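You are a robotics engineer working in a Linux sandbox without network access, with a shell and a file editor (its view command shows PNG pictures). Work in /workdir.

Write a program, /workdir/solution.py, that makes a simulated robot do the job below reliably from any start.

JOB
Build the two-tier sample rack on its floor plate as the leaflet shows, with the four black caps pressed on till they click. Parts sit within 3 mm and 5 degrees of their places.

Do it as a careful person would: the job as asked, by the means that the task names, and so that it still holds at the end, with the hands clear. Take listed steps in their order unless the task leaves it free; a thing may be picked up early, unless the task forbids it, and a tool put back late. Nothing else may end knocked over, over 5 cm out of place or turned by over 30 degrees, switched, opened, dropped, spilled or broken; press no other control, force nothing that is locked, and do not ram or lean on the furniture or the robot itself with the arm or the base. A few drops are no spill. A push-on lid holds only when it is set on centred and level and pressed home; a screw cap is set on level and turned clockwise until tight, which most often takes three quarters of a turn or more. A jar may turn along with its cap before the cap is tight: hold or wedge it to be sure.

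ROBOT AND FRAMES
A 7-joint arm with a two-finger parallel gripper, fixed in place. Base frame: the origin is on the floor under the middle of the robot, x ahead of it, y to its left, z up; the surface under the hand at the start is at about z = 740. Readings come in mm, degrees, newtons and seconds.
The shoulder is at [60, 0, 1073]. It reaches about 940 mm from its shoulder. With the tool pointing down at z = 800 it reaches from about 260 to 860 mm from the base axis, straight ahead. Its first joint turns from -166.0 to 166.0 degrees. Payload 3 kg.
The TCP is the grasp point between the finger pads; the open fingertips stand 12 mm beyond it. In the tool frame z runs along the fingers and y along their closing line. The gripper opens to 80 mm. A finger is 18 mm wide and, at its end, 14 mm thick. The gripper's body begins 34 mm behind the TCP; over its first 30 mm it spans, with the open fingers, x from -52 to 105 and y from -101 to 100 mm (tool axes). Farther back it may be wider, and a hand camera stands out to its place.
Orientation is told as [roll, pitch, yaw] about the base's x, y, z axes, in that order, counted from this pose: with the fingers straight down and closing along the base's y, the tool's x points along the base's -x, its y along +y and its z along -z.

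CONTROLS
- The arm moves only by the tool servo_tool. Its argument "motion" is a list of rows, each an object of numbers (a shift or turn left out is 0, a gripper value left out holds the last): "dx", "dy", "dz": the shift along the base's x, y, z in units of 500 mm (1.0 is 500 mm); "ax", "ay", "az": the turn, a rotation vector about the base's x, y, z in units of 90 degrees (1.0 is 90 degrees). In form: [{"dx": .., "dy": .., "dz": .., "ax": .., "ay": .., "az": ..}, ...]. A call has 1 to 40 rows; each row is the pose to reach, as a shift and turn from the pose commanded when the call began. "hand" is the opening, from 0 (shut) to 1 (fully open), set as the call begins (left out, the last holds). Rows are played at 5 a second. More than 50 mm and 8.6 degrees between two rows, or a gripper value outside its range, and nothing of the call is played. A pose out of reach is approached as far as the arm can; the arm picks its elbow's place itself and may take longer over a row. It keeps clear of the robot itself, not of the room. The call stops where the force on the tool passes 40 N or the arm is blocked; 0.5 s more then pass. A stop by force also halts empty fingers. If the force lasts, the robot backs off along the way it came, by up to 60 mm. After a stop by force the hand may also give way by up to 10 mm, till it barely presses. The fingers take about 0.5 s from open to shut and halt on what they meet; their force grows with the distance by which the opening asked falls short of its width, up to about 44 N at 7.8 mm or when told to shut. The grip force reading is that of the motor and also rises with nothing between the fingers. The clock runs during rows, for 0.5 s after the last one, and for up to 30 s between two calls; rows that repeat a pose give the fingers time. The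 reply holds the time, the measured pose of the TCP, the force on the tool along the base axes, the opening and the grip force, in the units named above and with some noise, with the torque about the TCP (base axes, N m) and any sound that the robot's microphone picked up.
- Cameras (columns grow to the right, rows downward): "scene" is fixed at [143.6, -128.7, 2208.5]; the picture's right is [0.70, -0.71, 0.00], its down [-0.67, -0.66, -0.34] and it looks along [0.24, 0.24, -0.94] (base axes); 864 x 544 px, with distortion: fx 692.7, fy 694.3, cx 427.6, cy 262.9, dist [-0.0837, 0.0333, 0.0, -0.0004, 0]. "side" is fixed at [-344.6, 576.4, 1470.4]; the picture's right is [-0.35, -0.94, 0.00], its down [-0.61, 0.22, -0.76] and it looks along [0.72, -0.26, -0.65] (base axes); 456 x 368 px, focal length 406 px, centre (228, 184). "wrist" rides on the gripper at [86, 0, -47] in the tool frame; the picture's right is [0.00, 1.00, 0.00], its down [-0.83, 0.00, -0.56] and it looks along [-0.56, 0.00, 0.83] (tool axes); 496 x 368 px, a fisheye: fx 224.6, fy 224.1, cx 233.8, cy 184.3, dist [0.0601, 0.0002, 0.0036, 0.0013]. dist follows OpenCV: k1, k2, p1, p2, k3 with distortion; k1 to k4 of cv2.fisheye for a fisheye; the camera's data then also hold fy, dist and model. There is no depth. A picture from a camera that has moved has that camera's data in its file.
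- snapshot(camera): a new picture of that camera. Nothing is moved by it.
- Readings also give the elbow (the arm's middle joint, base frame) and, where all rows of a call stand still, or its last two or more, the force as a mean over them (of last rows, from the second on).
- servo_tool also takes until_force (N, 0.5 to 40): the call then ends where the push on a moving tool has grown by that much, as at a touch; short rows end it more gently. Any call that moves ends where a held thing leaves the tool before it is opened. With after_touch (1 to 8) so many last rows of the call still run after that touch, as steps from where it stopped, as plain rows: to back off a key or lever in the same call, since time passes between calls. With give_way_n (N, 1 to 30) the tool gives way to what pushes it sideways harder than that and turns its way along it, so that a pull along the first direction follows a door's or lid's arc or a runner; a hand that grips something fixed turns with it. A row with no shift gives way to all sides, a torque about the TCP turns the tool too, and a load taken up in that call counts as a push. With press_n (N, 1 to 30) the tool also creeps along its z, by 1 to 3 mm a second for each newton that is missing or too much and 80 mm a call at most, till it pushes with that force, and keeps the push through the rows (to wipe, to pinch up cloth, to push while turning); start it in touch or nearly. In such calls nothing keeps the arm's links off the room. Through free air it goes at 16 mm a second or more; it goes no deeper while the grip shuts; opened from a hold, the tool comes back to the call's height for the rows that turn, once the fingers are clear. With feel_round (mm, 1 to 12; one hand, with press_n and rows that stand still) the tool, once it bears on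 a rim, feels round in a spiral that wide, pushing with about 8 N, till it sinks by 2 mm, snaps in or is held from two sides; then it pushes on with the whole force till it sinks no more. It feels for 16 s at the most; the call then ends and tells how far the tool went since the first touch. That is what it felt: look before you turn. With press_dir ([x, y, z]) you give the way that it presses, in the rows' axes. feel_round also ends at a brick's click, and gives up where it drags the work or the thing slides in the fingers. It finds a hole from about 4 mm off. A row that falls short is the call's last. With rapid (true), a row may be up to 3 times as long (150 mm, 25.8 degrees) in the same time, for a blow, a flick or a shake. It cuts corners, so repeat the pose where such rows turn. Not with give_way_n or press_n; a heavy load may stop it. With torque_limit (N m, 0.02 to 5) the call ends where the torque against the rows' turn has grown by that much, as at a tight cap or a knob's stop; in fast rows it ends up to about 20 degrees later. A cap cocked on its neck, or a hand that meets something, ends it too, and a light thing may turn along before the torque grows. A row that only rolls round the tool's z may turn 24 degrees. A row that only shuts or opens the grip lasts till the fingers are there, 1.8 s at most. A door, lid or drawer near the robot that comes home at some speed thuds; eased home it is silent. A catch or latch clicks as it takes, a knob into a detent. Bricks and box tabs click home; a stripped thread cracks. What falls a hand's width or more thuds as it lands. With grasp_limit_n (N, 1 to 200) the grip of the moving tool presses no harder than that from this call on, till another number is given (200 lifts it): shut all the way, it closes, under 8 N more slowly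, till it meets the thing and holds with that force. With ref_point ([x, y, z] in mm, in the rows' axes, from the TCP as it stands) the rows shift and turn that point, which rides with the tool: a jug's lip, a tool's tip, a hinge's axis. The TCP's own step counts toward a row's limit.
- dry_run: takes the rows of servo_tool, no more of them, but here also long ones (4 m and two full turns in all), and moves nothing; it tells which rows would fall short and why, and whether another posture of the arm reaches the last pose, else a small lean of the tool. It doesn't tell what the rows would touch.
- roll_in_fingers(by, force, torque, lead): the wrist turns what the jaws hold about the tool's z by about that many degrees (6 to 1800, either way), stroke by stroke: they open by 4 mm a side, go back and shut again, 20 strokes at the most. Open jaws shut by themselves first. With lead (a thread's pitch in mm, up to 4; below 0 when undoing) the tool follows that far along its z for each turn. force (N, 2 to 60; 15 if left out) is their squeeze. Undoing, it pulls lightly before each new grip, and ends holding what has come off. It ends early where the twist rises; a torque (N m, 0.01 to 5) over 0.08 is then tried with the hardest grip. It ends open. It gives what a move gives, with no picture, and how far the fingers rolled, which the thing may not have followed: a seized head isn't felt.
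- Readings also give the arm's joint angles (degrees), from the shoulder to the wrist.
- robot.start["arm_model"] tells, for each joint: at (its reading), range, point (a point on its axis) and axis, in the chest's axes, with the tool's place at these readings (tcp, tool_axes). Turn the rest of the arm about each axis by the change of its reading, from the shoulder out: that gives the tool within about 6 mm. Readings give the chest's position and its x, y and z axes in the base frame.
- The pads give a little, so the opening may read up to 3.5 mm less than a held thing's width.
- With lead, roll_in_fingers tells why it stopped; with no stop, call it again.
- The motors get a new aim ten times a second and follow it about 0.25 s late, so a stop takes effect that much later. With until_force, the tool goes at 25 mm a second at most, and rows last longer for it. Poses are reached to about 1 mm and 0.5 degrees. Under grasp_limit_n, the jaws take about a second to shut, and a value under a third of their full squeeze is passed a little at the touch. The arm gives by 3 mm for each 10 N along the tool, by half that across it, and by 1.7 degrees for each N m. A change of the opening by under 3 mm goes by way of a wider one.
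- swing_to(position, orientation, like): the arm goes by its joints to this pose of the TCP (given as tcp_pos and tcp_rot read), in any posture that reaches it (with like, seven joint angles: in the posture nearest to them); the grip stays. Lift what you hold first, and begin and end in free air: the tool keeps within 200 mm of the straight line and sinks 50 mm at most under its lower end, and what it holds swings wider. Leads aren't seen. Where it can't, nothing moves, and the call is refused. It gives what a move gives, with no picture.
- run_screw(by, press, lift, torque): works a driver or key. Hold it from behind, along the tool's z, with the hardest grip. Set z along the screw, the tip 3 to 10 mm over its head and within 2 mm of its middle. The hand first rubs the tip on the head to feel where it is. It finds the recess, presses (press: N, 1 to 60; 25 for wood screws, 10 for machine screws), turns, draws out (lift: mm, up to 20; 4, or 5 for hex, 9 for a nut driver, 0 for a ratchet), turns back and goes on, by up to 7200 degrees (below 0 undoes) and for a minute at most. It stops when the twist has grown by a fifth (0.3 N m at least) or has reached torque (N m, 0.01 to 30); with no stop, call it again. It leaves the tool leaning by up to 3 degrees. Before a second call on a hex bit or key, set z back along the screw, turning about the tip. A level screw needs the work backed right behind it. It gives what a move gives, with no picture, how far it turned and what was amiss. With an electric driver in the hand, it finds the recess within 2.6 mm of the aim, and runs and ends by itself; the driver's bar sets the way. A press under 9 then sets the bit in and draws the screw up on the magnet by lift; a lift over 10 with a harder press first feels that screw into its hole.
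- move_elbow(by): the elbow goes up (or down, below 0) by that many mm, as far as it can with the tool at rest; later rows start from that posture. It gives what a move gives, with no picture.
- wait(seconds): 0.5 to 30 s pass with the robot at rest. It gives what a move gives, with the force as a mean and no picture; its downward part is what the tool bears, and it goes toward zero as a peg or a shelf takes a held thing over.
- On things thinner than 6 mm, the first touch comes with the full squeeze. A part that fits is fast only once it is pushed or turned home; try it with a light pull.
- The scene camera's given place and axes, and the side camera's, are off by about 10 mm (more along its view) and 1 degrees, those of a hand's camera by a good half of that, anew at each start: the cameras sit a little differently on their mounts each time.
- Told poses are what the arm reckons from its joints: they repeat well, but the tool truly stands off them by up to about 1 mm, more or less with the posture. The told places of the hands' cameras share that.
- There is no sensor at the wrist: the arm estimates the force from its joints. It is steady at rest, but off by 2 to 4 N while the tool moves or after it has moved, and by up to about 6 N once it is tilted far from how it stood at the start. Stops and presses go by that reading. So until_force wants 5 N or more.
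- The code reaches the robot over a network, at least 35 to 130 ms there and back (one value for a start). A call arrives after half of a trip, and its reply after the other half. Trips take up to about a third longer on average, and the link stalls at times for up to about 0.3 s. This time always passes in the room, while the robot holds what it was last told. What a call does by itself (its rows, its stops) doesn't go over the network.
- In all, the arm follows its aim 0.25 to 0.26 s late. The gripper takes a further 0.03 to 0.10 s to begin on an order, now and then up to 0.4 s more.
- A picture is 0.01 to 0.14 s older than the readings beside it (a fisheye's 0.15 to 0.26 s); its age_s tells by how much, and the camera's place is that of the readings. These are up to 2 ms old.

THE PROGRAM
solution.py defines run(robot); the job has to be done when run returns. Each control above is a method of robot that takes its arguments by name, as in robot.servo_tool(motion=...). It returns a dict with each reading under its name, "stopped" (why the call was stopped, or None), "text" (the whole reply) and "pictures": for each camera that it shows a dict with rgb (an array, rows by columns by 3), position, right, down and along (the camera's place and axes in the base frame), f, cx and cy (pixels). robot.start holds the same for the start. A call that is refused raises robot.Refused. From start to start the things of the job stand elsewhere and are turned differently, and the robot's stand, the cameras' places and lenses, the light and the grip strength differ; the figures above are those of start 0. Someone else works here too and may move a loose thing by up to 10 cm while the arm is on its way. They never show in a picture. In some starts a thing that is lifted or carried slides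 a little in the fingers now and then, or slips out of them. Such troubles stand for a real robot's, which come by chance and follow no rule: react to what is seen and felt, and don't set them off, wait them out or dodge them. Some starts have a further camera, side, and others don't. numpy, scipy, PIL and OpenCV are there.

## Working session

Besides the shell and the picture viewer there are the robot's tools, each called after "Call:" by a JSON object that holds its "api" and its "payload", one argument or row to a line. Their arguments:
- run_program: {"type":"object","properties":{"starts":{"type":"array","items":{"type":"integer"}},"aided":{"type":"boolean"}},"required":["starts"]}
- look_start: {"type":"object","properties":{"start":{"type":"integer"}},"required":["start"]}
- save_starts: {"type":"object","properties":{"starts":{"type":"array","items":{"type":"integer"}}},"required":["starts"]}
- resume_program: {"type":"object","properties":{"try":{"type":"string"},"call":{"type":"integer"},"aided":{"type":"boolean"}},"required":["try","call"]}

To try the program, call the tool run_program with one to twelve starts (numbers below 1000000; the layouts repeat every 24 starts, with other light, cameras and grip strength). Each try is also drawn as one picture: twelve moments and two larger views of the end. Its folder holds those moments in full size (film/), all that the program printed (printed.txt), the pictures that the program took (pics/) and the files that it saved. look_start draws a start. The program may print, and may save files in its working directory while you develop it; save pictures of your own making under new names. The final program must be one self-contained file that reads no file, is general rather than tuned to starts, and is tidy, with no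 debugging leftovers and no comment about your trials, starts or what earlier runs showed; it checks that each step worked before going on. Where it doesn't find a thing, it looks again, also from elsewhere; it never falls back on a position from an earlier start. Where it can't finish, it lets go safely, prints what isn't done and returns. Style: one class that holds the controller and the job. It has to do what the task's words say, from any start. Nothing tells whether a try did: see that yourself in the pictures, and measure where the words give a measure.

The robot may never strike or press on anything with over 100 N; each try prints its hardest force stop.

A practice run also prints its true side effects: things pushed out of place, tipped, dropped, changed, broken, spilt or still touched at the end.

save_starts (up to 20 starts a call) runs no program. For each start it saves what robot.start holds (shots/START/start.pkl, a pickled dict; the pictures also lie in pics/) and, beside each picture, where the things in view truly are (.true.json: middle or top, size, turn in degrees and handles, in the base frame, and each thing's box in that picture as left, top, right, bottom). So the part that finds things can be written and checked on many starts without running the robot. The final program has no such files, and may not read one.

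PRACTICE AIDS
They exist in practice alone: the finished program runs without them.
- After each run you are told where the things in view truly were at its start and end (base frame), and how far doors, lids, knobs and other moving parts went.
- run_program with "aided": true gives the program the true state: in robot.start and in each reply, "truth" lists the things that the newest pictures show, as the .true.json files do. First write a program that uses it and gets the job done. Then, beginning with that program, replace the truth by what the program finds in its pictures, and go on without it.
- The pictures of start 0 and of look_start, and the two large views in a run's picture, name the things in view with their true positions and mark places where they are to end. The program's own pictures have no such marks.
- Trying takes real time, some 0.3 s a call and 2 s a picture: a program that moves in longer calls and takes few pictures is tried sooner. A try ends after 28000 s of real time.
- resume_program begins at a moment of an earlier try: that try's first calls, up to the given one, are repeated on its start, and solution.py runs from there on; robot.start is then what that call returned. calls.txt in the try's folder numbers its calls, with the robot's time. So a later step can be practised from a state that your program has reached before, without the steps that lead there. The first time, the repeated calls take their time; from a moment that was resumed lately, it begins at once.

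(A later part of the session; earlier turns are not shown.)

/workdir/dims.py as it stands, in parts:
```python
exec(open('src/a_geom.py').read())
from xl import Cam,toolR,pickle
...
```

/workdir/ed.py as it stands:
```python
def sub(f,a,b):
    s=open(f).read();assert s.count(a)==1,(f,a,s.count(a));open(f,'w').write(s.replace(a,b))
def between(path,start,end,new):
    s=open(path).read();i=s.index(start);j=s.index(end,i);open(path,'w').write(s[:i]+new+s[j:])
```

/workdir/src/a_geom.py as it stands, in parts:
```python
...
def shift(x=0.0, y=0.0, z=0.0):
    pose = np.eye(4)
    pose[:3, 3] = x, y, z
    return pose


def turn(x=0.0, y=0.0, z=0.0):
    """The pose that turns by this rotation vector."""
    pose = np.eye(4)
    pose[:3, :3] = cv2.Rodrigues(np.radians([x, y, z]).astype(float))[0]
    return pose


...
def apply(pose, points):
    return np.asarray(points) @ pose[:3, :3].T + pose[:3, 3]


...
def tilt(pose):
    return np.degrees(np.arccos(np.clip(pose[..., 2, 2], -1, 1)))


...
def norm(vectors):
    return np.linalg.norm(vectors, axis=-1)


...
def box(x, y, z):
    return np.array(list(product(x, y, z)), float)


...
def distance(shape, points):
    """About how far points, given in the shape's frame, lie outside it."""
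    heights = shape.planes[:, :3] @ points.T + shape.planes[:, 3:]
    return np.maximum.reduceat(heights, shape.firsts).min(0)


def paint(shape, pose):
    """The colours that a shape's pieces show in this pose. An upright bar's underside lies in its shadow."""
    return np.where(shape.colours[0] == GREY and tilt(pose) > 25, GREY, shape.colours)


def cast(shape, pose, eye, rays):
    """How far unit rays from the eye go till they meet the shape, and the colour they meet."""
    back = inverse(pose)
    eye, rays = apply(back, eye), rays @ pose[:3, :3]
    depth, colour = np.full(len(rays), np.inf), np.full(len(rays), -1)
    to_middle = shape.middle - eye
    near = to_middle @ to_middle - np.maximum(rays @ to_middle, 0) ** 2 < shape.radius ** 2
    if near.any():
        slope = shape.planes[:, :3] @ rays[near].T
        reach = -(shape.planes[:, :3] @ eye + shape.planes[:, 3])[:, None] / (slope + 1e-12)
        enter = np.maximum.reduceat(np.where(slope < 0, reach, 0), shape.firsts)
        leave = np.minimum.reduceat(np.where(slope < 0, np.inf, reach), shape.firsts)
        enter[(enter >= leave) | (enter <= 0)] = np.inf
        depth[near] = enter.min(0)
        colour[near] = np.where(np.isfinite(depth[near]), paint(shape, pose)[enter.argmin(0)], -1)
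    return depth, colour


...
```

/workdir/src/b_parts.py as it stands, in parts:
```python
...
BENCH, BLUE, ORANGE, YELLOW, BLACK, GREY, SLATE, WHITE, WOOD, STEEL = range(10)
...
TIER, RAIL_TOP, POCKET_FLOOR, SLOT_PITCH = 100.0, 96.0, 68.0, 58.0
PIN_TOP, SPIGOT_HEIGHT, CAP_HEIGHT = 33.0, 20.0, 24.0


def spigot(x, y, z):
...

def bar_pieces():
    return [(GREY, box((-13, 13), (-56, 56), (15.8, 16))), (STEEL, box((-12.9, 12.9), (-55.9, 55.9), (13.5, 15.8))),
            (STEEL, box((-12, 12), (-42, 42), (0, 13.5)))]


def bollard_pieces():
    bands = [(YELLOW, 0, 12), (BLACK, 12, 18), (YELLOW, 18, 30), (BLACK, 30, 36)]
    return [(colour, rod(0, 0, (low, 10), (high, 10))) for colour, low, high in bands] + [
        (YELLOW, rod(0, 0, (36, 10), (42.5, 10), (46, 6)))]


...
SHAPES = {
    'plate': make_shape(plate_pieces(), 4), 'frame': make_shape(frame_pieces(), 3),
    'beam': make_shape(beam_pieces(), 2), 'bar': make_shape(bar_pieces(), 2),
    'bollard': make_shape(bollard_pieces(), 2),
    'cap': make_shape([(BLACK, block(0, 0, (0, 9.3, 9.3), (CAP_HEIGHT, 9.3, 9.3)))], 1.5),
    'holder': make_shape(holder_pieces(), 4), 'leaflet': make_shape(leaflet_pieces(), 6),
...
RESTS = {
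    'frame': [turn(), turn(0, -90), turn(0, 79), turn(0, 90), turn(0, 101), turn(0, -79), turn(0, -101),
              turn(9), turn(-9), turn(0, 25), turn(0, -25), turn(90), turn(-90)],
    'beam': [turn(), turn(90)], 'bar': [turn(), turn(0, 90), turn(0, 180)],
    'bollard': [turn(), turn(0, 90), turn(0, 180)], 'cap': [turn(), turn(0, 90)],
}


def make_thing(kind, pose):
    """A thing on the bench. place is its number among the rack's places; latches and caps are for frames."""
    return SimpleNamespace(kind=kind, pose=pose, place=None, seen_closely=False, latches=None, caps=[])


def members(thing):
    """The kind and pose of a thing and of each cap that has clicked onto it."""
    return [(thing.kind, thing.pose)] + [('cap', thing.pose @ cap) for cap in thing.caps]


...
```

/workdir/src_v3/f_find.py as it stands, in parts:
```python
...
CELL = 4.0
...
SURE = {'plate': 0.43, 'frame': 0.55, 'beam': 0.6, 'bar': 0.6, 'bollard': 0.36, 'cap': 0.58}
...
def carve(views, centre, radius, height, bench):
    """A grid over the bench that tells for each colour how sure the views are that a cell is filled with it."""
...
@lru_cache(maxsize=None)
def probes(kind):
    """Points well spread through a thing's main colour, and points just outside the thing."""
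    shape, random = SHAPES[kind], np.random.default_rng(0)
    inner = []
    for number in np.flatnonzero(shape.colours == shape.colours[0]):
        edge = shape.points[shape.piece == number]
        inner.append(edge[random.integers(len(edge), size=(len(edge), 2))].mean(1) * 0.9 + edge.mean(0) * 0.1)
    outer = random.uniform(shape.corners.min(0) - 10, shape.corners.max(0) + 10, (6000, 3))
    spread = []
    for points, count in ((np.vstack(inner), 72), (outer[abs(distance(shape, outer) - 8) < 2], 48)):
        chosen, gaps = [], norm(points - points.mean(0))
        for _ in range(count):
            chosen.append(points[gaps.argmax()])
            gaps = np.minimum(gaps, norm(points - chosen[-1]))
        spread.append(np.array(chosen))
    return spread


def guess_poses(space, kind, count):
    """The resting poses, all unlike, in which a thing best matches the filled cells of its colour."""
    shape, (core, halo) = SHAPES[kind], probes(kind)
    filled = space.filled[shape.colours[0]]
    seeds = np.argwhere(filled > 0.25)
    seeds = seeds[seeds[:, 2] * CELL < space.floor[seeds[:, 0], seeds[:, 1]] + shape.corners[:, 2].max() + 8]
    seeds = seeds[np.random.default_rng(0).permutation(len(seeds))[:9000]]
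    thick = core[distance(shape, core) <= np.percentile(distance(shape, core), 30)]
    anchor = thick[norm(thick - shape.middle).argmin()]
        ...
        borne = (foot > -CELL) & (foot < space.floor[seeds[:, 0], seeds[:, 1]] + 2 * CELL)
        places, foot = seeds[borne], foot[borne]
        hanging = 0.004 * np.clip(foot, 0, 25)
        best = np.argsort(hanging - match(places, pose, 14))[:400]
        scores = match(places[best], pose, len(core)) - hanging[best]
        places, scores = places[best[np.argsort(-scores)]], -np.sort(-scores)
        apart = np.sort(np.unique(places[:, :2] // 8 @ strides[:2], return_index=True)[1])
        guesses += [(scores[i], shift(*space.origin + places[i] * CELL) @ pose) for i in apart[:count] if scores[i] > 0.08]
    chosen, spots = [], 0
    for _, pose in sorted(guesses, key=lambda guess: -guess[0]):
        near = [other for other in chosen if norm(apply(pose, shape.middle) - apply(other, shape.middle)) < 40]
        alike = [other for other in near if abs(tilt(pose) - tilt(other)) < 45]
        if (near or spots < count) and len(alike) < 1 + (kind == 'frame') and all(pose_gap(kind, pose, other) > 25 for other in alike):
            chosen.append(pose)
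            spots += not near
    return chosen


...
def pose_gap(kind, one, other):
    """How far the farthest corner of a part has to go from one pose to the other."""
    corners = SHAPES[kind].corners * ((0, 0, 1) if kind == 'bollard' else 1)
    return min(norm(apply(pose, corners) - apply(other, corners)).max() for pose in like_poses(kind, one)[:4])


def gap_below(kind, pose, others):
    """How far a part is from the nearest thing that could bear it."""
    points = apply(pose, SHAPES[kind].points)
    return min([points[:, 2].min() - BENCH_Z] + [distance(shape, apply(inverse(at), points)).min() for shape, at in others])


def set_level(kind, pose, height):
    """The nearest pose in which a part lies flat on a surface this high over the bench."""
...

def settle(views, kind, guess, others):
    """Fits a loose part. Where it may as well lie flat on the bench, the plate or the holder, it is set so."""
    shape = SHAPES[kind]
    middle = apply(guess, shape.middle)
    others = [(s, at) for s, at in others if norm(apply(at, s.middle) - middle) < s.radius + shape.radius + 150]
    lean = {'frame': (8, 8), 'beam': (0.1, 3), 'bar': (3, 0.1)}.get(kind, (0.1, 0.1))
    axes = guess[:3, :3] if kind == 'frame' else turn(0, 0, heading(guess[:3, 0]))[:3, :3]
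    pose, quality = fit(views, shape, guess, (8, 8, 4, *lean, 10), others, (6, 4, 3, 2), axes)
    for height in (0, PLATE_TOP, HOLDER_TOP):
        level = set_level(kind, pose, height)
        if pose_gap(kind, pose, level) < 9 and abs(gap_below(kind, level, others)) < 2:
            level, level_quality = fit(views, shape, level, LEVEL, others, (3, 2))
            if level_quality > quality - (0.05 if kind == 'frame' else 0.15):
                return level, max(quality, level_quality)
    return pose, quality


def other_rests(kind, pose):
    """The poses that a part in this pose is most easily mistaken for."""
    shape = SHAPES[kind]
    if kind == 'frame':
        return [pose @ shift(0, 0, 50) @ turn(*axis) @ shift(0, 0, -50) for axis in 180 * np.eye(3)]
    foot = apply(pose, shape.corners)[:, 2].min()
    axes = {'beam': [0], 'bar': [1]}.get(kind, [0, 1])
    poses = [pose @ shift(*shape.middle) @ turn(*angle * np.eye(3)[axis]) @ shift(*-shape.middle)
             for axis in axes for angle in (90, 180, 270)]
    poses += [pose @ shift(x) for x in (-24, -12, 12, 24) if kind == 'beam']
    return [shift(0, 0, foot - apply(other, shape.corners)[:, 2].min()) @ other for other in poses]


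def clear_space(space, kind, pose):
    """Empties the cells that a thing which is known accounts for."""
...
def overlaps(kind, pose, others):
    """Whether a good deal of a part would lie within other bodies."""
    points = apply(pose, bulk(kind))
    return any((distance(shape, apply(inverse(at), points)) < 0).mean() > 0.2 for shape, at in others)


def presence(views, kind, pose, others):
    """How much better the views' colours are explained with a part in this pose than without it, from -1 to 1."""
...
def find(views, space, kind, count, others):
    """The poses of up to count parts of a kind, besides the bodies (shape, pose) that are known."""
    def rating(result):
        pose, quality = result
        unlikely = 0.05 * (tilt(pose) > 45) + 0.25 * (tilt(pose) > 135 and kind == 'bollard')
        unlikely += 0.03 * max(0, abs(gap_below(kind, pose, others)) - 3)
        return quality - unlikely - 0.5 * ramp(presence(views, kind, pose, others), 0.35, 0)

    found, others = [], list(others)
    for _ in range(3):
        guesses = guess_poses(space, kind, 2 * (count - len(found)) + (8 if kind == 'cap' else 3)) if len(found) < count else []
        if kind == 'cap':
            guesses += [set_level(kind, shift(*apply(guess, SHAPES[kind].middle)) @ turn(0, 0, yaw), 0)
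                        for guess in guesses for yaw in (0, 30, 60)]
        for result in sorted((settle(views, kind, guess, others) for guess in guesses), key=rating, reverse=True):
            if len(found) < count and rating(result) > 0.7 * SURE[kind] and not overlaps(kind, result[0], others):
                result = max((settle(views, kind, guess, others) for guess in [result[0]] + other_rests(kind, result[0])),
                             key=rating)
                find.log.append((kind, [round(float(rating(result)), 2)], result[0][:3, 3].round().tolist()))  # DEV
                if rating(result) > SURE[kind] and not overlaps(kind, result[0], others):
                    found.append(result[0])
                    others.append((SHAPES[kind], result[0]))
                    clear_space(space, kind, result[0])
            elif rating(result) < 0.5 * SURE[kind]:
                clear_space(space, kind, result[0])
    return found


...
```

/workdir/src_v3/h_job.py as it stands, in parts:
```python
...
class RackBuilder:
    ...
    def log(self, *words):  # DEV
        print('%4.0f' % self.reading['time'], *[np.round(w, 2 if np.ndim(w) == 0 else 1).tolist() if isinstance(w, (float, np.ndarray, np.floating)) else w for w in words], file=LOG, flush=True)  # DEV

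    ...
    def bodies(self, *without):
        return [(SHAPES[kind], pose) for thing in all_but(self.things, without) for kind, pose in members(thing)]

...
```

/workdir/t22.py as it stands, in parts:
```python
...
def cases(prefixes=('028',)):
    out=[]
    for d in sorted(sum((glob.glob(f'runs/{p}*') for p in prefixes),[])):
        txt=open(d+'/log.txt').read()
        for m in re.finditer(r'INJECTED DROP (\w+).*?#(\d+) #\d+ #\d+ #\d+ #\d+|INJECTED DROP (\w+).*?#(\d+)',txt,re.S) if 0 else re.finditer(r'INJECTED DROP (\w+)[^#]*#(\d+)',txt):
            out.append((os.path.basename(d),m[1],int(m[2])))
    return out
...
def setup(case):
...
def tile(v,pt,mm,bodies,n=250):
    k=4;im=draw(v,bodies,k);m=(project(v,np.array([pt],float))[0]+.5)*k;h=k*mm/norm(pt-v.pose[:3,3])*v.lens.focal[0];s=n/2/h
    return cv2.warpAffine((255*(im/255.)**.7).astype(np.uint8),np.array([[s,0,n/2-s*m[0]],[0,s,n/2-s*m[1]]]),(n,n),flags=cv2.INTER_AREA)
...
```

View /workdir/v/a.png

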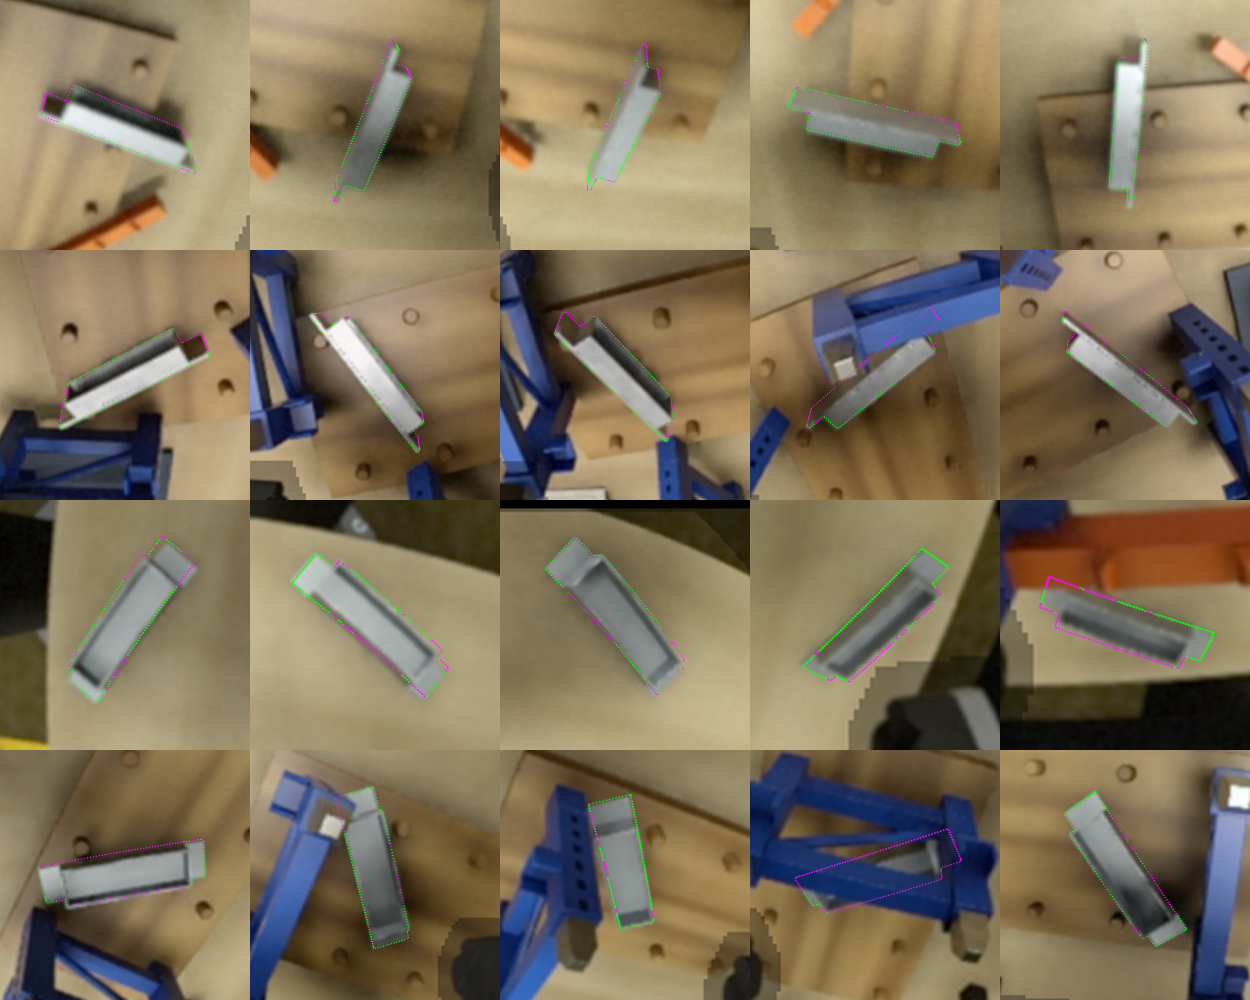

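```bash
cd /workdir && python3 - <<'E'
from ed import *
between('src/a_geom.py','def paint(','def cast(','''def paint(shape, pose):
    """The colours that a shape's pieces show in this pose. A bar mirrors the bench, except in faces that are turned up."""
    return np.where(BAR_FACES @ pose[2, :3] > 0.55, GREY, STEEL) if shape.colours[0] == GREY else shape.colours


''')
between('src/b_parts.py','def bar_pieces','def bollard_pieces','''def bar_pieces():
    """A bar has a skin on each face, in the order of BAR_FACES."""
    skins = [box((-13, 13), (-56, 56), (15.8, 16)), box((-12, 12), (-42, 42), (0, 0.2))]
    for side in (-1, 1):
        skins += [box((-13, 13), (42 * side, 56 * side), (13.3, 13.5)), box((12 * side, 12.5 * side), (-42, 42), (0.2, 15.8))]
    return [(GREY, skin) for skin in skins] + [(STEEL, box((-12.4, 12.4), (-55.9, 55.9), (13.5, 15.8))),
                                               (STEEL, box((-12, 12), (-41.9, 41.9), (0.2, 13.5)))]


''')
sub('src/b_parts.py','''PIN_TOP, SPIGOT_HEIGHT, CAP_HEIGHT = 33.0, 20.0, 24.0
''','''PIN_TOP, SPIGOT_HEIGHT, CAP_HEIGHT = 33.0, 20.0, 24.0
BAR_FACES = np.array([(0, 0, 1), (0, 0, -1), (0, 0, -1), (-1, 0, 0), (0, 0, -1), (1, 0, 0), (0, 0, 0), (0, 0, 0)])
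''')
sub('src/b_parts.py','''    'bollard': [turn(), turn(0, 90), turn(0, 180)], 'cap': [turn(), turn(0, 90)],
}
''','''    'bollard': [turn(), turn(0, 90), turn(0, 180)], 'cap': [turn(), turn(0, 90)],
}
# Turns all round, for a part that has fallen against other things.
ASKEW = {
    'frame': [turn(0, pitch) @ turn(roll) for pitch in range(-75, 76, 15) for roll in range(0, 360, 15 + abs(pitch) // 5)],
    'beam': [turn(0, pitch) @ turn(roll) for pitch in range(0, 91, 6) for roll in range(0, 360, 45)],
    'bar': [turn(pitch) @ turn(0, roll) for pitch in range(0, 90, 10) for roll in range(0, 360, 30)],
    'bollard': [turn(0, pitch) for pitch in range(15, 180, 15)],
    'cap': [turn(0, pitch) @ turn(0, 0, roll) for pitch in (30, 60, 90) for roll in (0, 30, 60)],
}
''')
f='src/f_find.py'
sub(f,'''def probes(kind):
    """Points well spread through a thing's main colour, and points just outside the thing."""''','''def probes(kind, colours):
    """Points well spread through those pieces of a part that show its main colour, and points just outside the part."""''')
sub(f,'np.flatnonzero(shape.colours == shape.colours[0])','np.flatnonzero(np.equal(colours, shape.colours[0]))')
between(f,'def guess_poses','    chosen, spots = [], 0','''def guess_poses(space, kind, count, askew):
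    """The poses, all unlike, in which a part best matches the filled cells of its colour."""
    shape = SHAPES[kind]
    filled, floor, height = space.filled[shape.colours[0]], space.floor, shape.corners[:, 2].max() + 8
    if askew:
        floor, height = ndimage.maximum_filter(floor, int(2 * shape.radius / CELL)), shape.radius + 8
    seeds = np.argwhere(filled > 0.25)
    seeds = seeds[seeds[:, 2] * CELL < floor[seeds[:, 0], seeds[:, 1]] + height]
    seeds = seeds[np.argsort(-filled[tuple(seeds.T)])[:3000] if askew else np.random.default_rng(0).permutation(len(seeds))[:9000]]
    strides = np.array(filled.strides) // filled.itemsize

    def values(places, points):
        offsets = np.round(points / CELL).astype(int)
        levels = np.clip(places[:, 2:] + offsets[:, 2], 0, filled.shape[2] - 1)
        return filled.take((places[:, :2] @ strides[:2])[:, None] + offsets[:, :2] @ strides[:2] + levels, mode='clip')

    def match(places, pose, points):
        around = values(places, apply(pose, halo[:points * 2 // 3]))
        return values(places, apply(pose, core[:points])).mean(1) - 0.7 * np.maximum(around, 0).mean(1)

    guesses = []
    for rest in (ASKEW if askew else RESTS)[kind]:
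        core, halo = probes(kind, tuple(paint(shape, rest)))
        thick = core[distance(shape, core) <= np.percentile(distance(shape, core), 30) + 0.5]
        anchored = rest @ shift(*-thick[norm(thick - shape.middle).argmin()])
        foot = (seeds[:, 2] + 0.5) * CELL + apply(anchored, shape.corners)[:, 2].min()
        borne = (foot > -CELL) & (foot < floor[seeds[:, 0], seeds[:, 1]] + 2 * CELL)
        hanging = 0.004 * np.clip(foot[borne], 0, 25)
        for yaw in range(0, 360, 12 if askew and kind != 'beam' else 6):
            pose = turn(0, 0, yaw) @ anchored
            best = np.argsort(hanging - match(seeds[borne], pose, 14))[:60 if askew else 400]
            places = seeds[borne][best]
            scores = match(places, pose, len(core)) - hanging[best]
            places, scores = places[np.argsort(-scores)], -np.sort(-scores)
            apart = np.sort(np.unique(places[:, :2] // 8 @ strides[:2], return_index=True)[1])
            guesses += [(scores[i], shift(*space.origin + places[i] * CELL) @ pose) for i in apart[:count] if scores[i] > 0.08]
''')
sub(f,'''    for _, pose in sorted(guesses, key=lambda guess: -guess[0]):''','''    for _, pose in sorted(guesses, key=lambda guess: -guess[0])[:4000]:''')
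sub(f,'''len(alike) < 1 + (kind == 'frame') and all(pose_gap(kind, pose, other) > 25 for other in alike)''','''len(alike) < 1 + askew + (kind == 'frame') and all(pose_gap(kind, pose, other) > (15 if askew else 25) for other in alike)''')
sub(f,'''    lean = {'frame': (8, 8), 'beam': (0.1, 3), 'bar': (3, 0.1)}.get(kind, (0.1, 0.1))
''','''    lean = (8, 8) if askew or kind == 'frame' else {'beam': (0.1, 3), 'bar': (3, 0.1)}.get(kind, (0.1, 0.1))
''')
sub(f,'def settle(views, kind, guess, others):','def settle(views, kind, guess, others, askew):')
between(f,'    found, others = [], list(others)','                find.log.append','''    found, others = [], list(others)
    for askew in (False, False, False, True, True):
        spots = 2 * (count - len(found)) + (8 if kind == 'cap' and not askew else 3)
        guesses = guess_poses(space, kind, spots, askew) if len(found) < count else []
        if kind == 'cap' and not askew:
            guesses += [set_level(kind, shift(*apply(guess, SHAPES[kind].middle)) @ turn(0, 0, yaw), 0)
                        for guess in guesses for yaw in (0, 30, 60)]
        for result in sorted((settle(views, kind, guess, others, askew) for guess in guesses), key=rating, reverse=True):
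            if len(found) < count and rating(result) > 0.7 * SURE[kind] and not overlaps(kind, result[0], others):
                starts = [result[0]] + other_rests(kind, result[0])
                result = max((settle(views, kind, start, others, askew) for start in starts), key=rating)
                if rating(result) < 0.8:
                    result = max([result] + [settle(views, kind, start, others, True) for start in starts], key=rating)
''')
E
export OMP_NUM_THREADS=1; (python3 t22.py bar beam frame even > v/e.txt 2>&1 & python3 t22.py bar beam frame odd > v/o.txt 2>&1; wait); cat v/e.txt v/o.txt
```

```text
0 ok   13 bar 55 true ([-57, -127, 8], 0) err 1.0 tilt 0 q 0.96 p 0.97 7s [0.96]
1 ok   13 beam 61 true ([-246, 53, 26], 0) err 1.6 tilt 0 q 0.83 p 0.98 6s [0.83]
2 ok   13 beam 67 true ([11, 128, 6], 90) err 2.3 tilt 90 q 0.91 p 0.98 6s [0.86]
4 ok   13 bar 79 true ([-384, 79, 28], 90) err 1.0 tilt 90 q 0.87 p 0.87 3s [0.83]
5 ok   13 bar 85 true ([-346, 9, 23], 0) err 1.3 tilt 0 q 0.94 p 0.97 5s [0.94]
9 BAD  14 frame 50 true ([145, 110, 25], 88) err 8.6 tilt 92 q 0.69 p 0.89 13s [0.64]
10 ok   14 bar 56 true ([17, 11, 107], 0) err 0.9 tilt 0 q 0.84 p 0.35 7s [0.84]
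12 ok   14 bar 68 true ([-136, 20, 19], 0) err 1.0 tilt 0 q 0.93 p 0.75 10s [0.93]
13 ok   14 beam 74 true ([-44, -132, 6], 90) err 1.1 tilt 90 q 0.95 p 0.98 6s [0.9]
14 ok   14 frame 80 true ([-209, 47, 75], 0) err 0.1 tilt 0 q 0.83 p 0.84 8s [0.84]
16 ok   14 beam 92 true ([-58, 139, 11], 0) err 0.7 tilt 0 q 0.91 p 0.98 7s [0.91]
17 ok   16 bar 44 true ([-229, 41, 28], 90) err 0.3 tilt 90 q 0.90 p 0.80 5s [0.86]
18 ok   16 bar 50 true ([-305, 104, 23], 0) err 0.1 tilt 0 q 0.96 p 0.93 5s [0.96]
19 MISS 16 beam 56 true ([173, -15, 61], 90) err -1.0 None 25s []
20 ok   16 frame 62 true ([-14, 145, 15], 90) err 0.5 tilt 90 q 0.94 p 0.96 11s [0.89]
21 ok   16 beam 74 true ([87, 30, 117], 5) err 1.2 tilt 4 q 0.95 p 0.76 10s [0.92, 0.82]
22 ok   16 bar 80 true ([-64, 4, 26], 11) err 0.7 tilt 11 q 0.97 p 0.87 6s [0.97]
23 ok   16 bar 86 true ([53, -8, 26], 10) err 0.6 tilt 10 q 0.98 p 0.75 6s [0.98]
24 ok   16 bar 92 true ([-146, -103, 22], 19) err 0.6 tilt 18 q 0.95 p 0.86 5s [0.95]
Traceback (most recent call last):
  File "/workdir/t22.py", line 36, in <module>
    b.find_missing(V,spot,300,280);new=all_but(b.things,old)
    ~~~~~~~~~~~~~~^^^^^^^^^^^^^^^^
  File "/workdir/src/h_job.py", line 256, in find_missing
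    for pose in find(views, space, kind, self.missing()[kind], self.bodies()):
                ~~~~^^^^^^^^^^^^^^^^^^^^^^^^^^^^^^^^^^^^^^^^^^^^^^^^^^^^^^^^^
  File "/workdir/src/f_find.py", line 274, in find
    guesses = guess_poses(space, kind, spots, askew) if len(found) < count else []
              ~~~~~~~~~~~^^^^^^^^^^^^^^^^^^^^^^^^^^^
  File "/workdir/src/f_find.py", line 139, in guess_poses
    core, halo = probes(kind, tuple(paint(shape, rest)))
                 ~~~~~~^^^^^^^^^^^^^^^^^^^^^^^^^^^^^^^^^
  File "/workdir/src/f_find.py", line 108, in probes
    for points, count in ((np.vstack(inner), 72), (outer[abs(distance(shape, outer) - 8) < 2], 48)):
                           ~~~~~~~~~^^^^^^^
ValueError: need at least one array to concatenate
```

```bash
cd /workdir && python3 - <<'E'
from ed import *
f='src/f_find.py'
sub(f,'np.flatnonzero(np.equal(colours, shape.colours[0]))','np.flatnonzero(np.equal(colours, min(colours)))')
sub(f,"return [pose @ shift(0, 0, 50) @ turn(*axis) @ shift(0, 0, -50) for axis in 180 * np.eye(3)]","return [pose @ shift(0, 0, z) @ turn(*axis) @ shift(0, 0, -50) for axis in 180 * np.eye(3) for z in (50, 62)]")
E
export OMP_NUM_THREADS=1; (python3 t22.py 9 19 25 26 32 33 pic > v/e.txt 2>&1 & python3 t22.py 34 37 38 39 43 44 45 > v/o.txt 2>&1; wait); cat v/e.txt v/o.txt
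```

```text
9 ok   14 frame 50 true ([145, 110, 25], 88) err 1.2 tilt 88 q 0.88 p 0.97 14s [0.77]
19 MISS 16 beam 56 true ([173, -15, 61], 90) err -1.0 None 25s []
25 MISS 17 bar 84 true ([75, 8, 199], 28) err -1.0 None 37s []
26 ok   17 bar 90 true ([-137, -222, 8], 180) err 1.2 tilt 180 q 0.79 p 0.90 28s [0.77, 0.82]
32 ok   19 frame 41 true ([-12, -17, 116], 92) err 0.8 tilt 92 q 0.76 p 0.89 23s [0.71]
33 MISS 19 beam 47 true ([33, 25, 77], 36) err -1.0 None 22s []
34 ok   19 bar 53 true ([302, 39, 23], 180) err 0.4 tilt 180 q 0.71 p 0.79 5s [0.66]
37 MISS 19 frame 77 true ([157, -76, 46], 52) err -1.0 None 27s []
38 ok   19 bar 83 true ([-88, 40, 116], 11) err 0.8 tilt 10 q 0.86 p 0.87 28s [0.86]
39 MISS 19 bar 89 true ([82, -22, 106], 62) err 247.1 tilt 180 q 0.89 p 0.72 33s [0.84]
43 MISS 21 bar 53 true ([85, 113, 21], 158) err 279.8 tilt 180 q 0.66 p 0.39 11s [0.53, 0.48, 0.6, 0.61]
44 MISS 21 bar 59 true ([23, 110, 29], 72) err -1.0 None 23s []
45 ok   21 bar 65 true ([-37, 82, 31], 21) err 1.6 tilt 18 q 0.76 p 0.88 28s [0.76]
```

View /workdir/v/a.png

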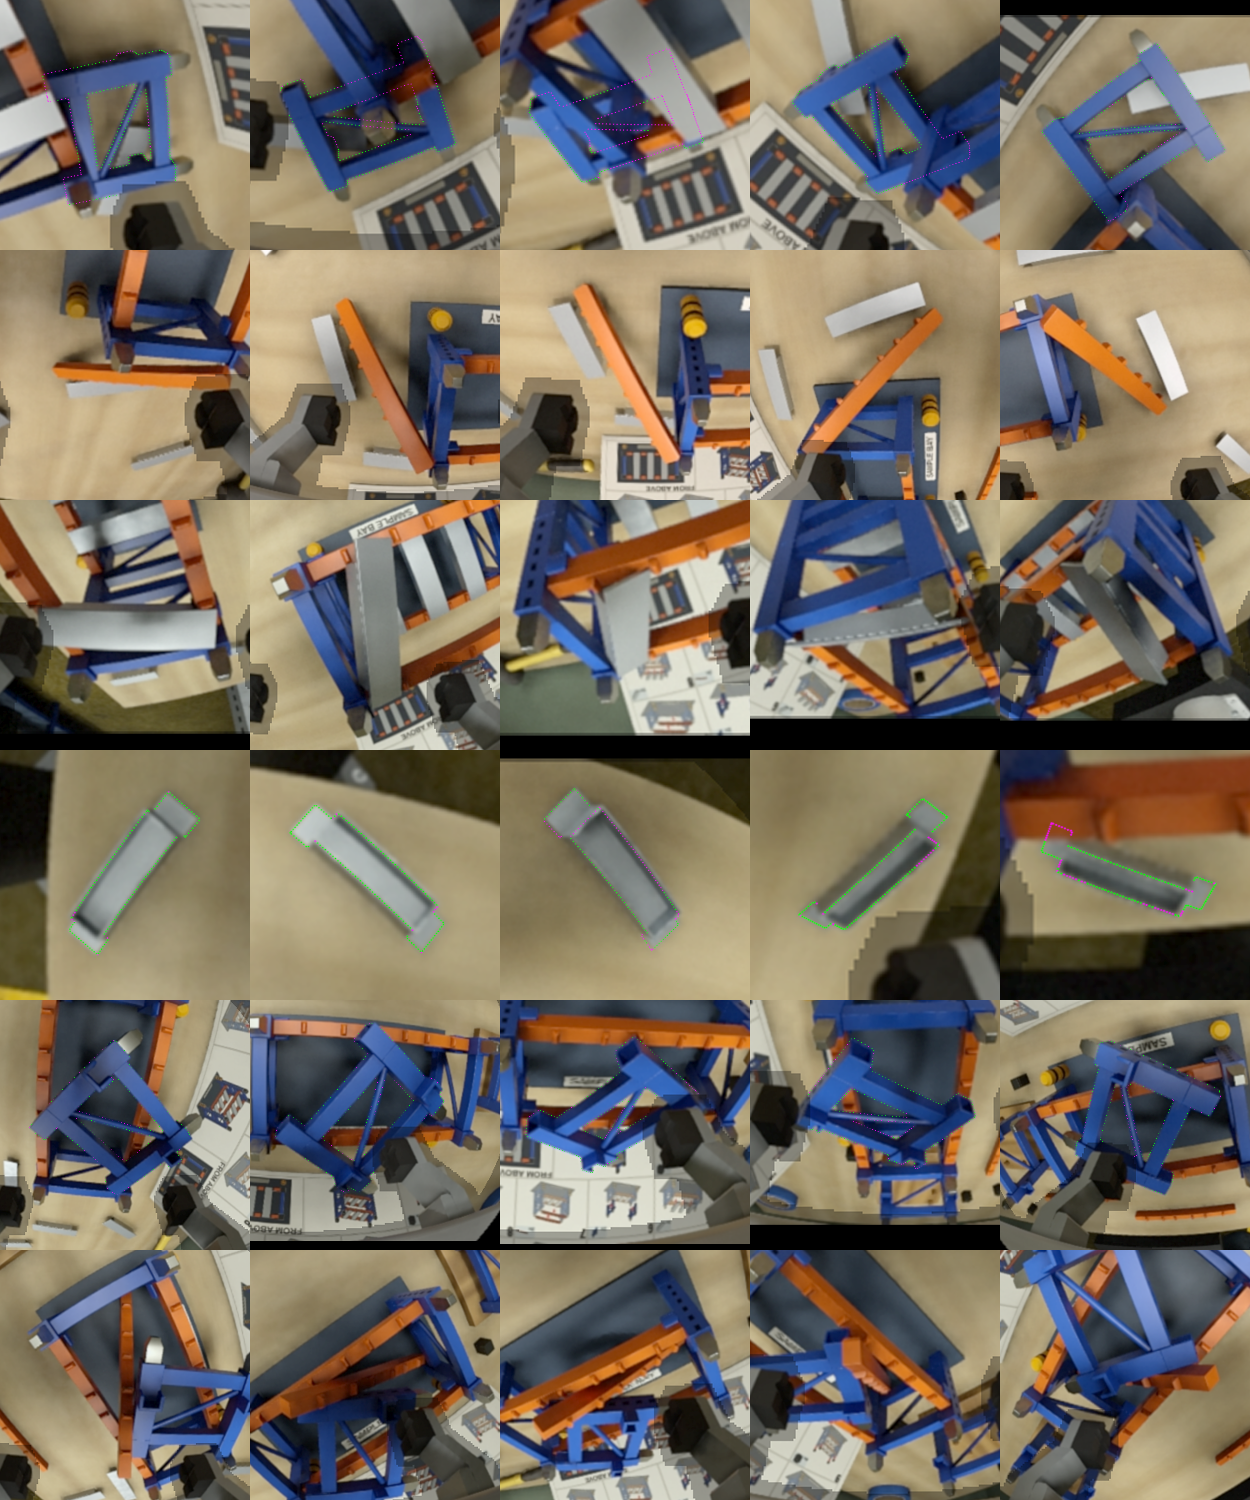

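```bash
cd /workdir && cat > t23.py <<'E'
from t22 import *
C=cases()
for n in map(int,sys.argv[1:]):
    b,V,spot,t,R=setup(C[n]);kind=C[n][1];c=np.array(t['centre']);B=b.bodies()
    space=carve(V,spot,300,280,b.bench)
    for th in b.things:
        for m in members(th): clear_space(space,*m)
    F=space.filled[SHAPES[kind].colours[0]];i=np.round((c-space.origin)/CELL).astype(int)
    print(n,kind,t['tilt'],'cell',F[i[0]-1:i[0]+2,i[1]-1:i[1]+2,i[2]-1:i[2]+3].max(),'seeds',(F>.25).sum(),'floor',space.floor[i[0],i[1]])
    t0=time.time();G=guess_poses(space,kind,5,True);print('%.1fs'%(time.time()-t0),len(G))
    for k,g in enumerate(G):
        if norm(apply(g,SHAPES[kind].middle)-c)<60:
            p,q=settle(V,kind,g,B,True)
            print(' ',k,'d %.0f tilt %.0f -> d %.1f tilt %.0f q %.2f pres %.2f gap %.1f'%(norm(apply(g,SHAPES[kind].middle)-c),tilt(g),norm(apply(p,SHAPES[kind].middle)-c),tilt(p),q,presence(V,kind,p,B),gap_below(kind,p,B)),overlaps(kind,p,B))
E
export OMP_NUM_THREADS=1; (python3 t23.py 19 25 33 > v/e.txt 2>&1 & python3 t23.py 37 39 43 44 > v/o.txt 2>&1; wait); cat v/e.txt v/o.txt
```

```text
19 beam 90 cell 0.87719303 seeds 28968 floor 0.0
7.0s 29
  0 d 3 tilt 30 -> d 3.2 tilt 41 q 0.58 pres 0.98 gap -1.1 False
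  1 d 3 tilt 144 -> d 4.6 tilt 145 q 0.51 pres 0.98 gap 0.1 False
  2 d 13 tilt 36 -> d 8.2 tilt 41 q 0.44 pres 0.96 gap -1.5 False
  3 d 13 tilt 125 -> d 14.9 tilt 97 q 0.49 pres 0.94 gap -5.4 False
  4 d 1 tilt 90 -> d 0.7 tilt 90 q 0.93 pres 0.98 gap 0.2 False
  5 d 41 tilt 54 -> d 42.4 tilt 44 q 0.32 pres 0.76 gap -3.2 False
  6 d 41 tilt 120 -> d 42.6 tilt 131 q 0.24 pres 0.74 gap 2.7 False
  7 d 54 tilt 66 -> d 57.8 tilt 54 q 0.19 pres 0.59 gap 7.7 False
  8 d 31 tilt 90 -> d 29.8 tilt 89 q 0.47 pres 0.76 gap -16.2 False
  9 d 33 tilt 168 -> d 23.1 tilt 147 q 0.18 pres 0.64 gap -3.3 False
  10 d 30 tilt 24 -> d 29.0 tilt 33 q 0.30 pres 0.73 gap -13.7 False
  11 d 59 tilt 126 -> d 58.9 tilt 133 q 0.24 pres 0.62 gap -2.2 False
  13 d 24 tilt 174 -> d 15.2 tilt 144 q 0.32 pres 0.91 gap -5.0 False
  14 d 42 tilt 90 -> d 40.1 tilt 90 q 0.44 pres 0.60 gap -22.1 False
  15 d 39 tilt 0 -> d 40.2 tilt 21 q 0.17 pres 0.71 gap -6.4 False
  16 d 41 tilt 180 -> d 40.0 tilt 151 q 0.23 pres 0.61 gap -4.4 False
  17 d 47 tilt 6 -> d 48.5 tilt 34 q 0.23 pres 0.41 gap -18.6 False
  18 d 43 tilt 174 -> d 26.6 tilt 157 q 0.26 pres 0.49 gap -8.1 False
  21 d 55 tilt 6 -> d 54.4 tilt 22 q 0.20 pres 0.37 gap -7.6 False
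25 bar 28 cell 0.83496934 seeds 172951 floor 97.53178611481974
4.3s 42
  1 d 11 tilt 60 -> d 14.9 tilt 63 q 0.38 pres 0.60 gap -6.0 False
  2 d 20 tilt 120 -> d 14.9 tilt 107 q 0.28 pres 0.54 gap -5.6 False
  5 d 27 tilt 120 -> d 25.0 tilt 115 q 0.27 pres 0.58 gap -5.7 False
  13 d 14 tilt 61 -> d 13.7 tilt 70 q 0.28 pres 0.51 gap -4.7 False
  22 d 16 tilt 120 -> d 12.9 tilt 107 q 0.19 pres 0.70 gap -6.0 False
  23 d 5 tilt 0 -> d 7.2 tilt 12 q 0.26 pres 0.64 gap -6.0 False
  24 d 11 tilt 0 -> d 11.1 tilt 9 q 0.25 pres 0.51 gap -5.8 False
  27 d 23 tilt 118 -> d 26.1 tilt 96 q 0.15 pres 0.49 gap -8.5 False
  28 d 14 tilt 180 -> d 15.5 tilt 172 q 0.21 pres 0.56 gap -6.0 False
  32 d 30 tilt 64 -> d 29.6 tilt 71 q 0.12 pres 0.27 gap -2.6 False
  33 d 53 tilt 64 -> d 54.7 tilt 56 q 0.12 pres -0.02 gap -3.5 False
  39 d 21 tilt 170 -> d 19.5 tilt 172 q 0.14 pres 0.60 gap -5.4 False
33 beam 36 cell 0.87719303 seeds 27451 floor 15.0
7.1s 33
  0 d 10 tilt 42 -> d 8.0 tilt 36 q 0.49 pres 0.56 gap -3.8 False
  1 d 7 tilt 122 -> d 5.5 tilt 137 q 0.39 pres 0.56 gap -3.8 False
  2 d 21 tilt 144 -> d 16.5 tilt 144 q 0.44 pres 0.56 gap -3.7 False
  3 d 26 tilt 55 -> d 27.7 tilt 61 q 0.24 pres 0.57 gap -4.0 False
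  4 d 20 tilt 115 -> d 22.0 tilt 124 q 0.20 pres 0.40 gap -3.9 False
  5 d 38 tilt 168 -> d 28.2 tilt 160 q 0.31 pres 0.47 gap -5.8 False
  6 d 15 tilt 65 -> d 15.3 tilt 62 q 0.12 pres 0.31 gap -4.0 False
  7 d 46 tilt 90 -> d 43.5 tilt 94 q 0.16 pres 0.41 gap -7.3 False
  8 d 50 tilt 111 -> d 48.5 tilt 116 q 0.12 pres 0.22 gap -4.5 False
  9 d 31 tilt 58 -> d 28.7 tilt 60 q 0.14 pres 0.41 gap 3.4 False
  10 d 52 tilt 46 -> d 50.6 tilt 54 q 0.15 pres 0.08 gap -3.8 False
  11 d 56 tilt 174 -> d 45.9 tilt 171 q 0.15 pres 0.28 gap -5.9 False
  13 d 42 tilt 18 -> d 35.3 tilt 26 q 0.19 pres 0.31 gap -6.0 False
  14 d 49 tilt 132 -> d 40.6 tilt 139 q 0.15 pres 0.27 gap -5.2 False
  17 d 36 tilt 180 -> d 34.6 tilt 172 q 0.17 pres 0.25 gap -5.7 False
  18 d 55 tilt 6 -> d 49.6 tilt 17 q 0.25 pres 0.37 gap -5.7 False
  19 d 48 tilt 6 -> d 43.9 tilt 5 q 0.16 pres 0.16 gap -4.2 False
  23 d 55 tilt 12 -> d 48.8 tilt 2 q 0.16 pres 0.18 gap -7.7 False
  27 d 49 tilt 180 -> d 44.1 tilt 168 q 0.17 pres 0.24 gap -3.4 False
  28 d 56 tilt 65 -> d 60.0 tilt 59 q 0.06 pres -0.05 gap -3.9 False
37 frame 52 cell 0.8742761 seeds 38960 floor 0.0
4.9s 56
  0 d 4 tilt 45 -> d 1.0 tilt 52 q 0.92 pres 0.93 gap -2.5 False
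  1 d 3 tilt 60 -> d 1.0 tilt 52 q 0.92 pres 0.93 gap -2.5 False
  2 d 5 tilt 45 -> d 1.0 tilt 52 q 0.92 pres 0.93 gap -2.5 False
  3 d 11 tilt 118 -> d 7.0 tilt 128 q 0.73 pres 0.83 gap -2.2 False
  4 d 7 tilt 134 -> d 7.0 tilt 128 q 0.73 pres 0.83 gap -2.2 False
  5 d 7 tilt 134 -> d 7.0 tilt 128 q 0.72 pres 0.83 gap -2.2 False
  6 d 17 tilt 0 -> d 10.8 tilt 6 q 0.19 pres 0.53 gap -15.3 False
  7 d 27 tilt 0 -> d 26.1 tilt 6 q 0.17 pres 0.55 gap -4.3 False
  9 d 18 tilt 165 -> d 17.2 tilt 162 q 0.17 pres 0.53 gap -7.2 False
  12 d 38 tilt 157 -> d 36.9 tilt 155 q 0.14 pres 0.21 gap 4.9 False
  13 d 37 tilt 157 -> d 40.3 tilt 158 q 0.10 pres 0.23 gap -8.1 False
  14 d 45 tilt 30 -> d 45.4 tilt 32 q 0.07 pres 0.33 gap -6.0 False
  15 d 38 tilt 157 -> d 41.8 tilt 158 q 0.12 pres 0.25 gap -1.3 False
  18 d 35 tilt 90 -> d 36.1 tilt 90 q 0.08 pres 0.22 gap -4.9 False
  19 d 43 tilt 0 -> d 44.1 tilt 3 q 0.12 pres 0.34 gap -7.1 False
  20 d 45 tilt 15 -> d 48.1 tilt 15 q 0.11 pres 0.41 gap -5.6 False
  21 d 40 tilt 77 -> d 38.6 tilt 74 q 0.15 pres 0.43 gap -5.5 False
  26 d 35 tilt 90 -> d 37.3 tilt 90 q 0.09 pres 0.17 gap -5.1 False
  27 d 35 tilt 107 -> d 35.4 tilt 110 q 0.08 pres 0.21 gap -5.6 False
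  28 d 46 tilt 148 -> d 48.1 tilt 148 q 0.11 pres 0.28 gap -5.6 False
  29 d 51 tilt 157 -> d 49.8 tilt 161 q 0.09 pres 0.12 gap -8.3 False
  31 d 27 tilt 180 -> d 26.1 tilt 177 q 0.20 pres 0.27 gap -5.3 False
  32 d 52 tilt 180 -> d 54.2 tilt 177 q 0.08 pres 0.21 gap -5.6 False
  34 d 45 tilt 107 -> d 45.5 tilt 111 q 0.10 pres -0.04 gap -2.9 False
  36 d 53 tilt 62 -> d 54.1 tilt 58 q 0.14 pres 0.24 gap -8.1 False
  37 d 45 tilt 60 -> d 42.5 tilt 61 q 0.11 pres 0.09 gap -3.9 False
  40 d 46 tilt 90 -> d 46.5 tilt 88 q 0.07 pres 0.12 gap -6.8 False
  42 d 48 tilt 90 -> d 47.3 tilt 93 q 0.09 pres 0.19 gap -1.0 False
  43 d 45 tilt 90 -> d 44.9 tilt 88 q 0.06 pres 0.15 gap -5.8 False
  44 d 48 tilt 107 -> d 47.3 tilt 108 q 0.07 pres 0.01 gap -3.5 False
  46 d 16 tilt 0 -> d 16.1 tilt 1 q 0.10 pres 0.27 gap -6.7 False
  48 d 44 tilt 90 -> d 44.2 tilt 90 q 0.08 pres 0.19 gap -4.8 False
  52 d 39 tilt 105 -> d 36.2 tilt 113 q 0.13 pres 0.44 gap -8.7 False
  53 d 44 tilt 75 -> d 42.2 tilt 73 q 0.14 pres 0.42 gap -5.6 False
39 bar 62 cell 0.87719303 seeds 100603 floor 129.0007965089918
4.5s 43
  6 d 14 tilt 71 -> d 14.5 tilt 76 q 0.32 pres 0.61 gap 1.2 False
  7 d 9 tilt 113 -> d 8.3 tilt 100 q 0.25 pres 0.64 gap -3.3 False
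  8 d 7 tilt 67 -> d 7.7 tilt 80 q 0.28 pres 0.65 gap -4.0 False
  20 d 8 tilt 118 -> d 8.9 tilt 110 q 0.12 pres 0.34 gap -6.0 False
  22 d 27 tilt 67 -> d 28.7 tilt 65 q 0.22 pres 0.30 gap -5.6 False
  34 d 37 tilt 56 -> d 37.0 tilt 56 q 0.20 pres 0.33 gap 0.0 False
  42 d 37 tilt 116 -> d 37.8 tilt 120 q 0.06 pres 0.10 gap -3.3 False
43 bar 158 cell 0.76473886 seeds 148955 floor 0.0
3.4s 38
  7 d 51 tilt 109 -> d 51.7 tilt 109 q 0.00 pres 0.01 gap -11.8 True
  8 d 50 tilt 109 -> d 51.0 tilt 109 q 0.00 pres 0.00 gap -6.7 True
  18 d 36 tilt 56 -> d 36.1 tilt 49 q 0.14 pres 0.08 gap -1.9 False
  19 d 34 tilt 62 -> d 33.9 tilt 64 q 0.17 pres 0.02 gap -20.9 False
  23 d 24 tilt 118 -> d 23.7 tilt 112 q 0.20 pres 0.11 gap -6.6 False
  31 d 46 tilt 116 -> d 46.1 tilt 122 q 0.12 pres 0.06 gap -22.4 False
  34 d 44 tilt 90 -> d 44.9 tilt 105 q 0.19 pres 0.08 gap -1.5 False
44 bar 72 cell 0.87719303 seeds 124174 floor 0.0
3.4s 29
  6 d 43 tilt 90 -> d 46.7 tilt 88 q 0.72 pres -0.02 gap -7.3 True
  8 d 22 tilt 62 -> d 20.7 tilt 65 q 0.16 pres 0.51 gap -5.6 False
  9 d 10 tilt 120 -> d 1.9 tilt 107 q 0.48 pres 0.64 gap -1.4 False
  10 d 21 tilt 119 -> d 18.5 tilt 116 q 0.17 pres 0.52 gap -1.0 False
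  12 d 11 tilt 61 -> d 3.4 tilt 72 q 0.40 pres 0.65 gap -2.2 False
  13 d 43 tilt 90 -> d 46.6 tilt 91 q 0.74 pres -0.17 gap -7.7 True
  15 d 30 tilt 71 -> d 30.9 tilt 76 q 0.15 pres 0.31 gap -2.6 False
  18 d 59 tilt 36 -> d 60.4 tilt 40 q 0.20 pres 0.61 gap -2.6 False
  20 d 42 tilt 10 -> d 42.6 tilt 14 q 0.19 pres 0.51 gap -5.5 False
  21 d 12 tilt 170 -> d 11.6 tilt 155 q 0.25 pres 0.60 gap -6.6 False
  24 d 25 tilt 170 -> d 26.4 tilt 170 q 0.21 pres 0.55 gap -2.1 False
  25 d 56 tilt 170 -> d 60.8 tilt 174 q 0.27 pres 0.54 gap -4.7 False
  26 d 16 tilt 0 -> d 17.6 tilt 13 q 0.26 pres 0.61 gap -6.1 False
```

```bash
cd /workdir && cat > t24.py <<'E'
from t22 import *
C=cases();rows=[]
for n in map(int,sys.argv[1:]):
    b,V,spot,t,R=setup(C[n]);c=np.array(t['centre'])
    rows.append(np.hstack([tile(v,c,80,[],220) for v in V]))
    for v in V: v.rgb=np.repeat(v.colours[GREY][...,None]*255,3,2)
    rows.append(np.hstack([tile(v,c,80,[],220) for v in V]))
cv2.imwrite('v/a.png',np.vstack(rows))
E
python3 t24.py 39 43 44
```

```text
(no output)
```

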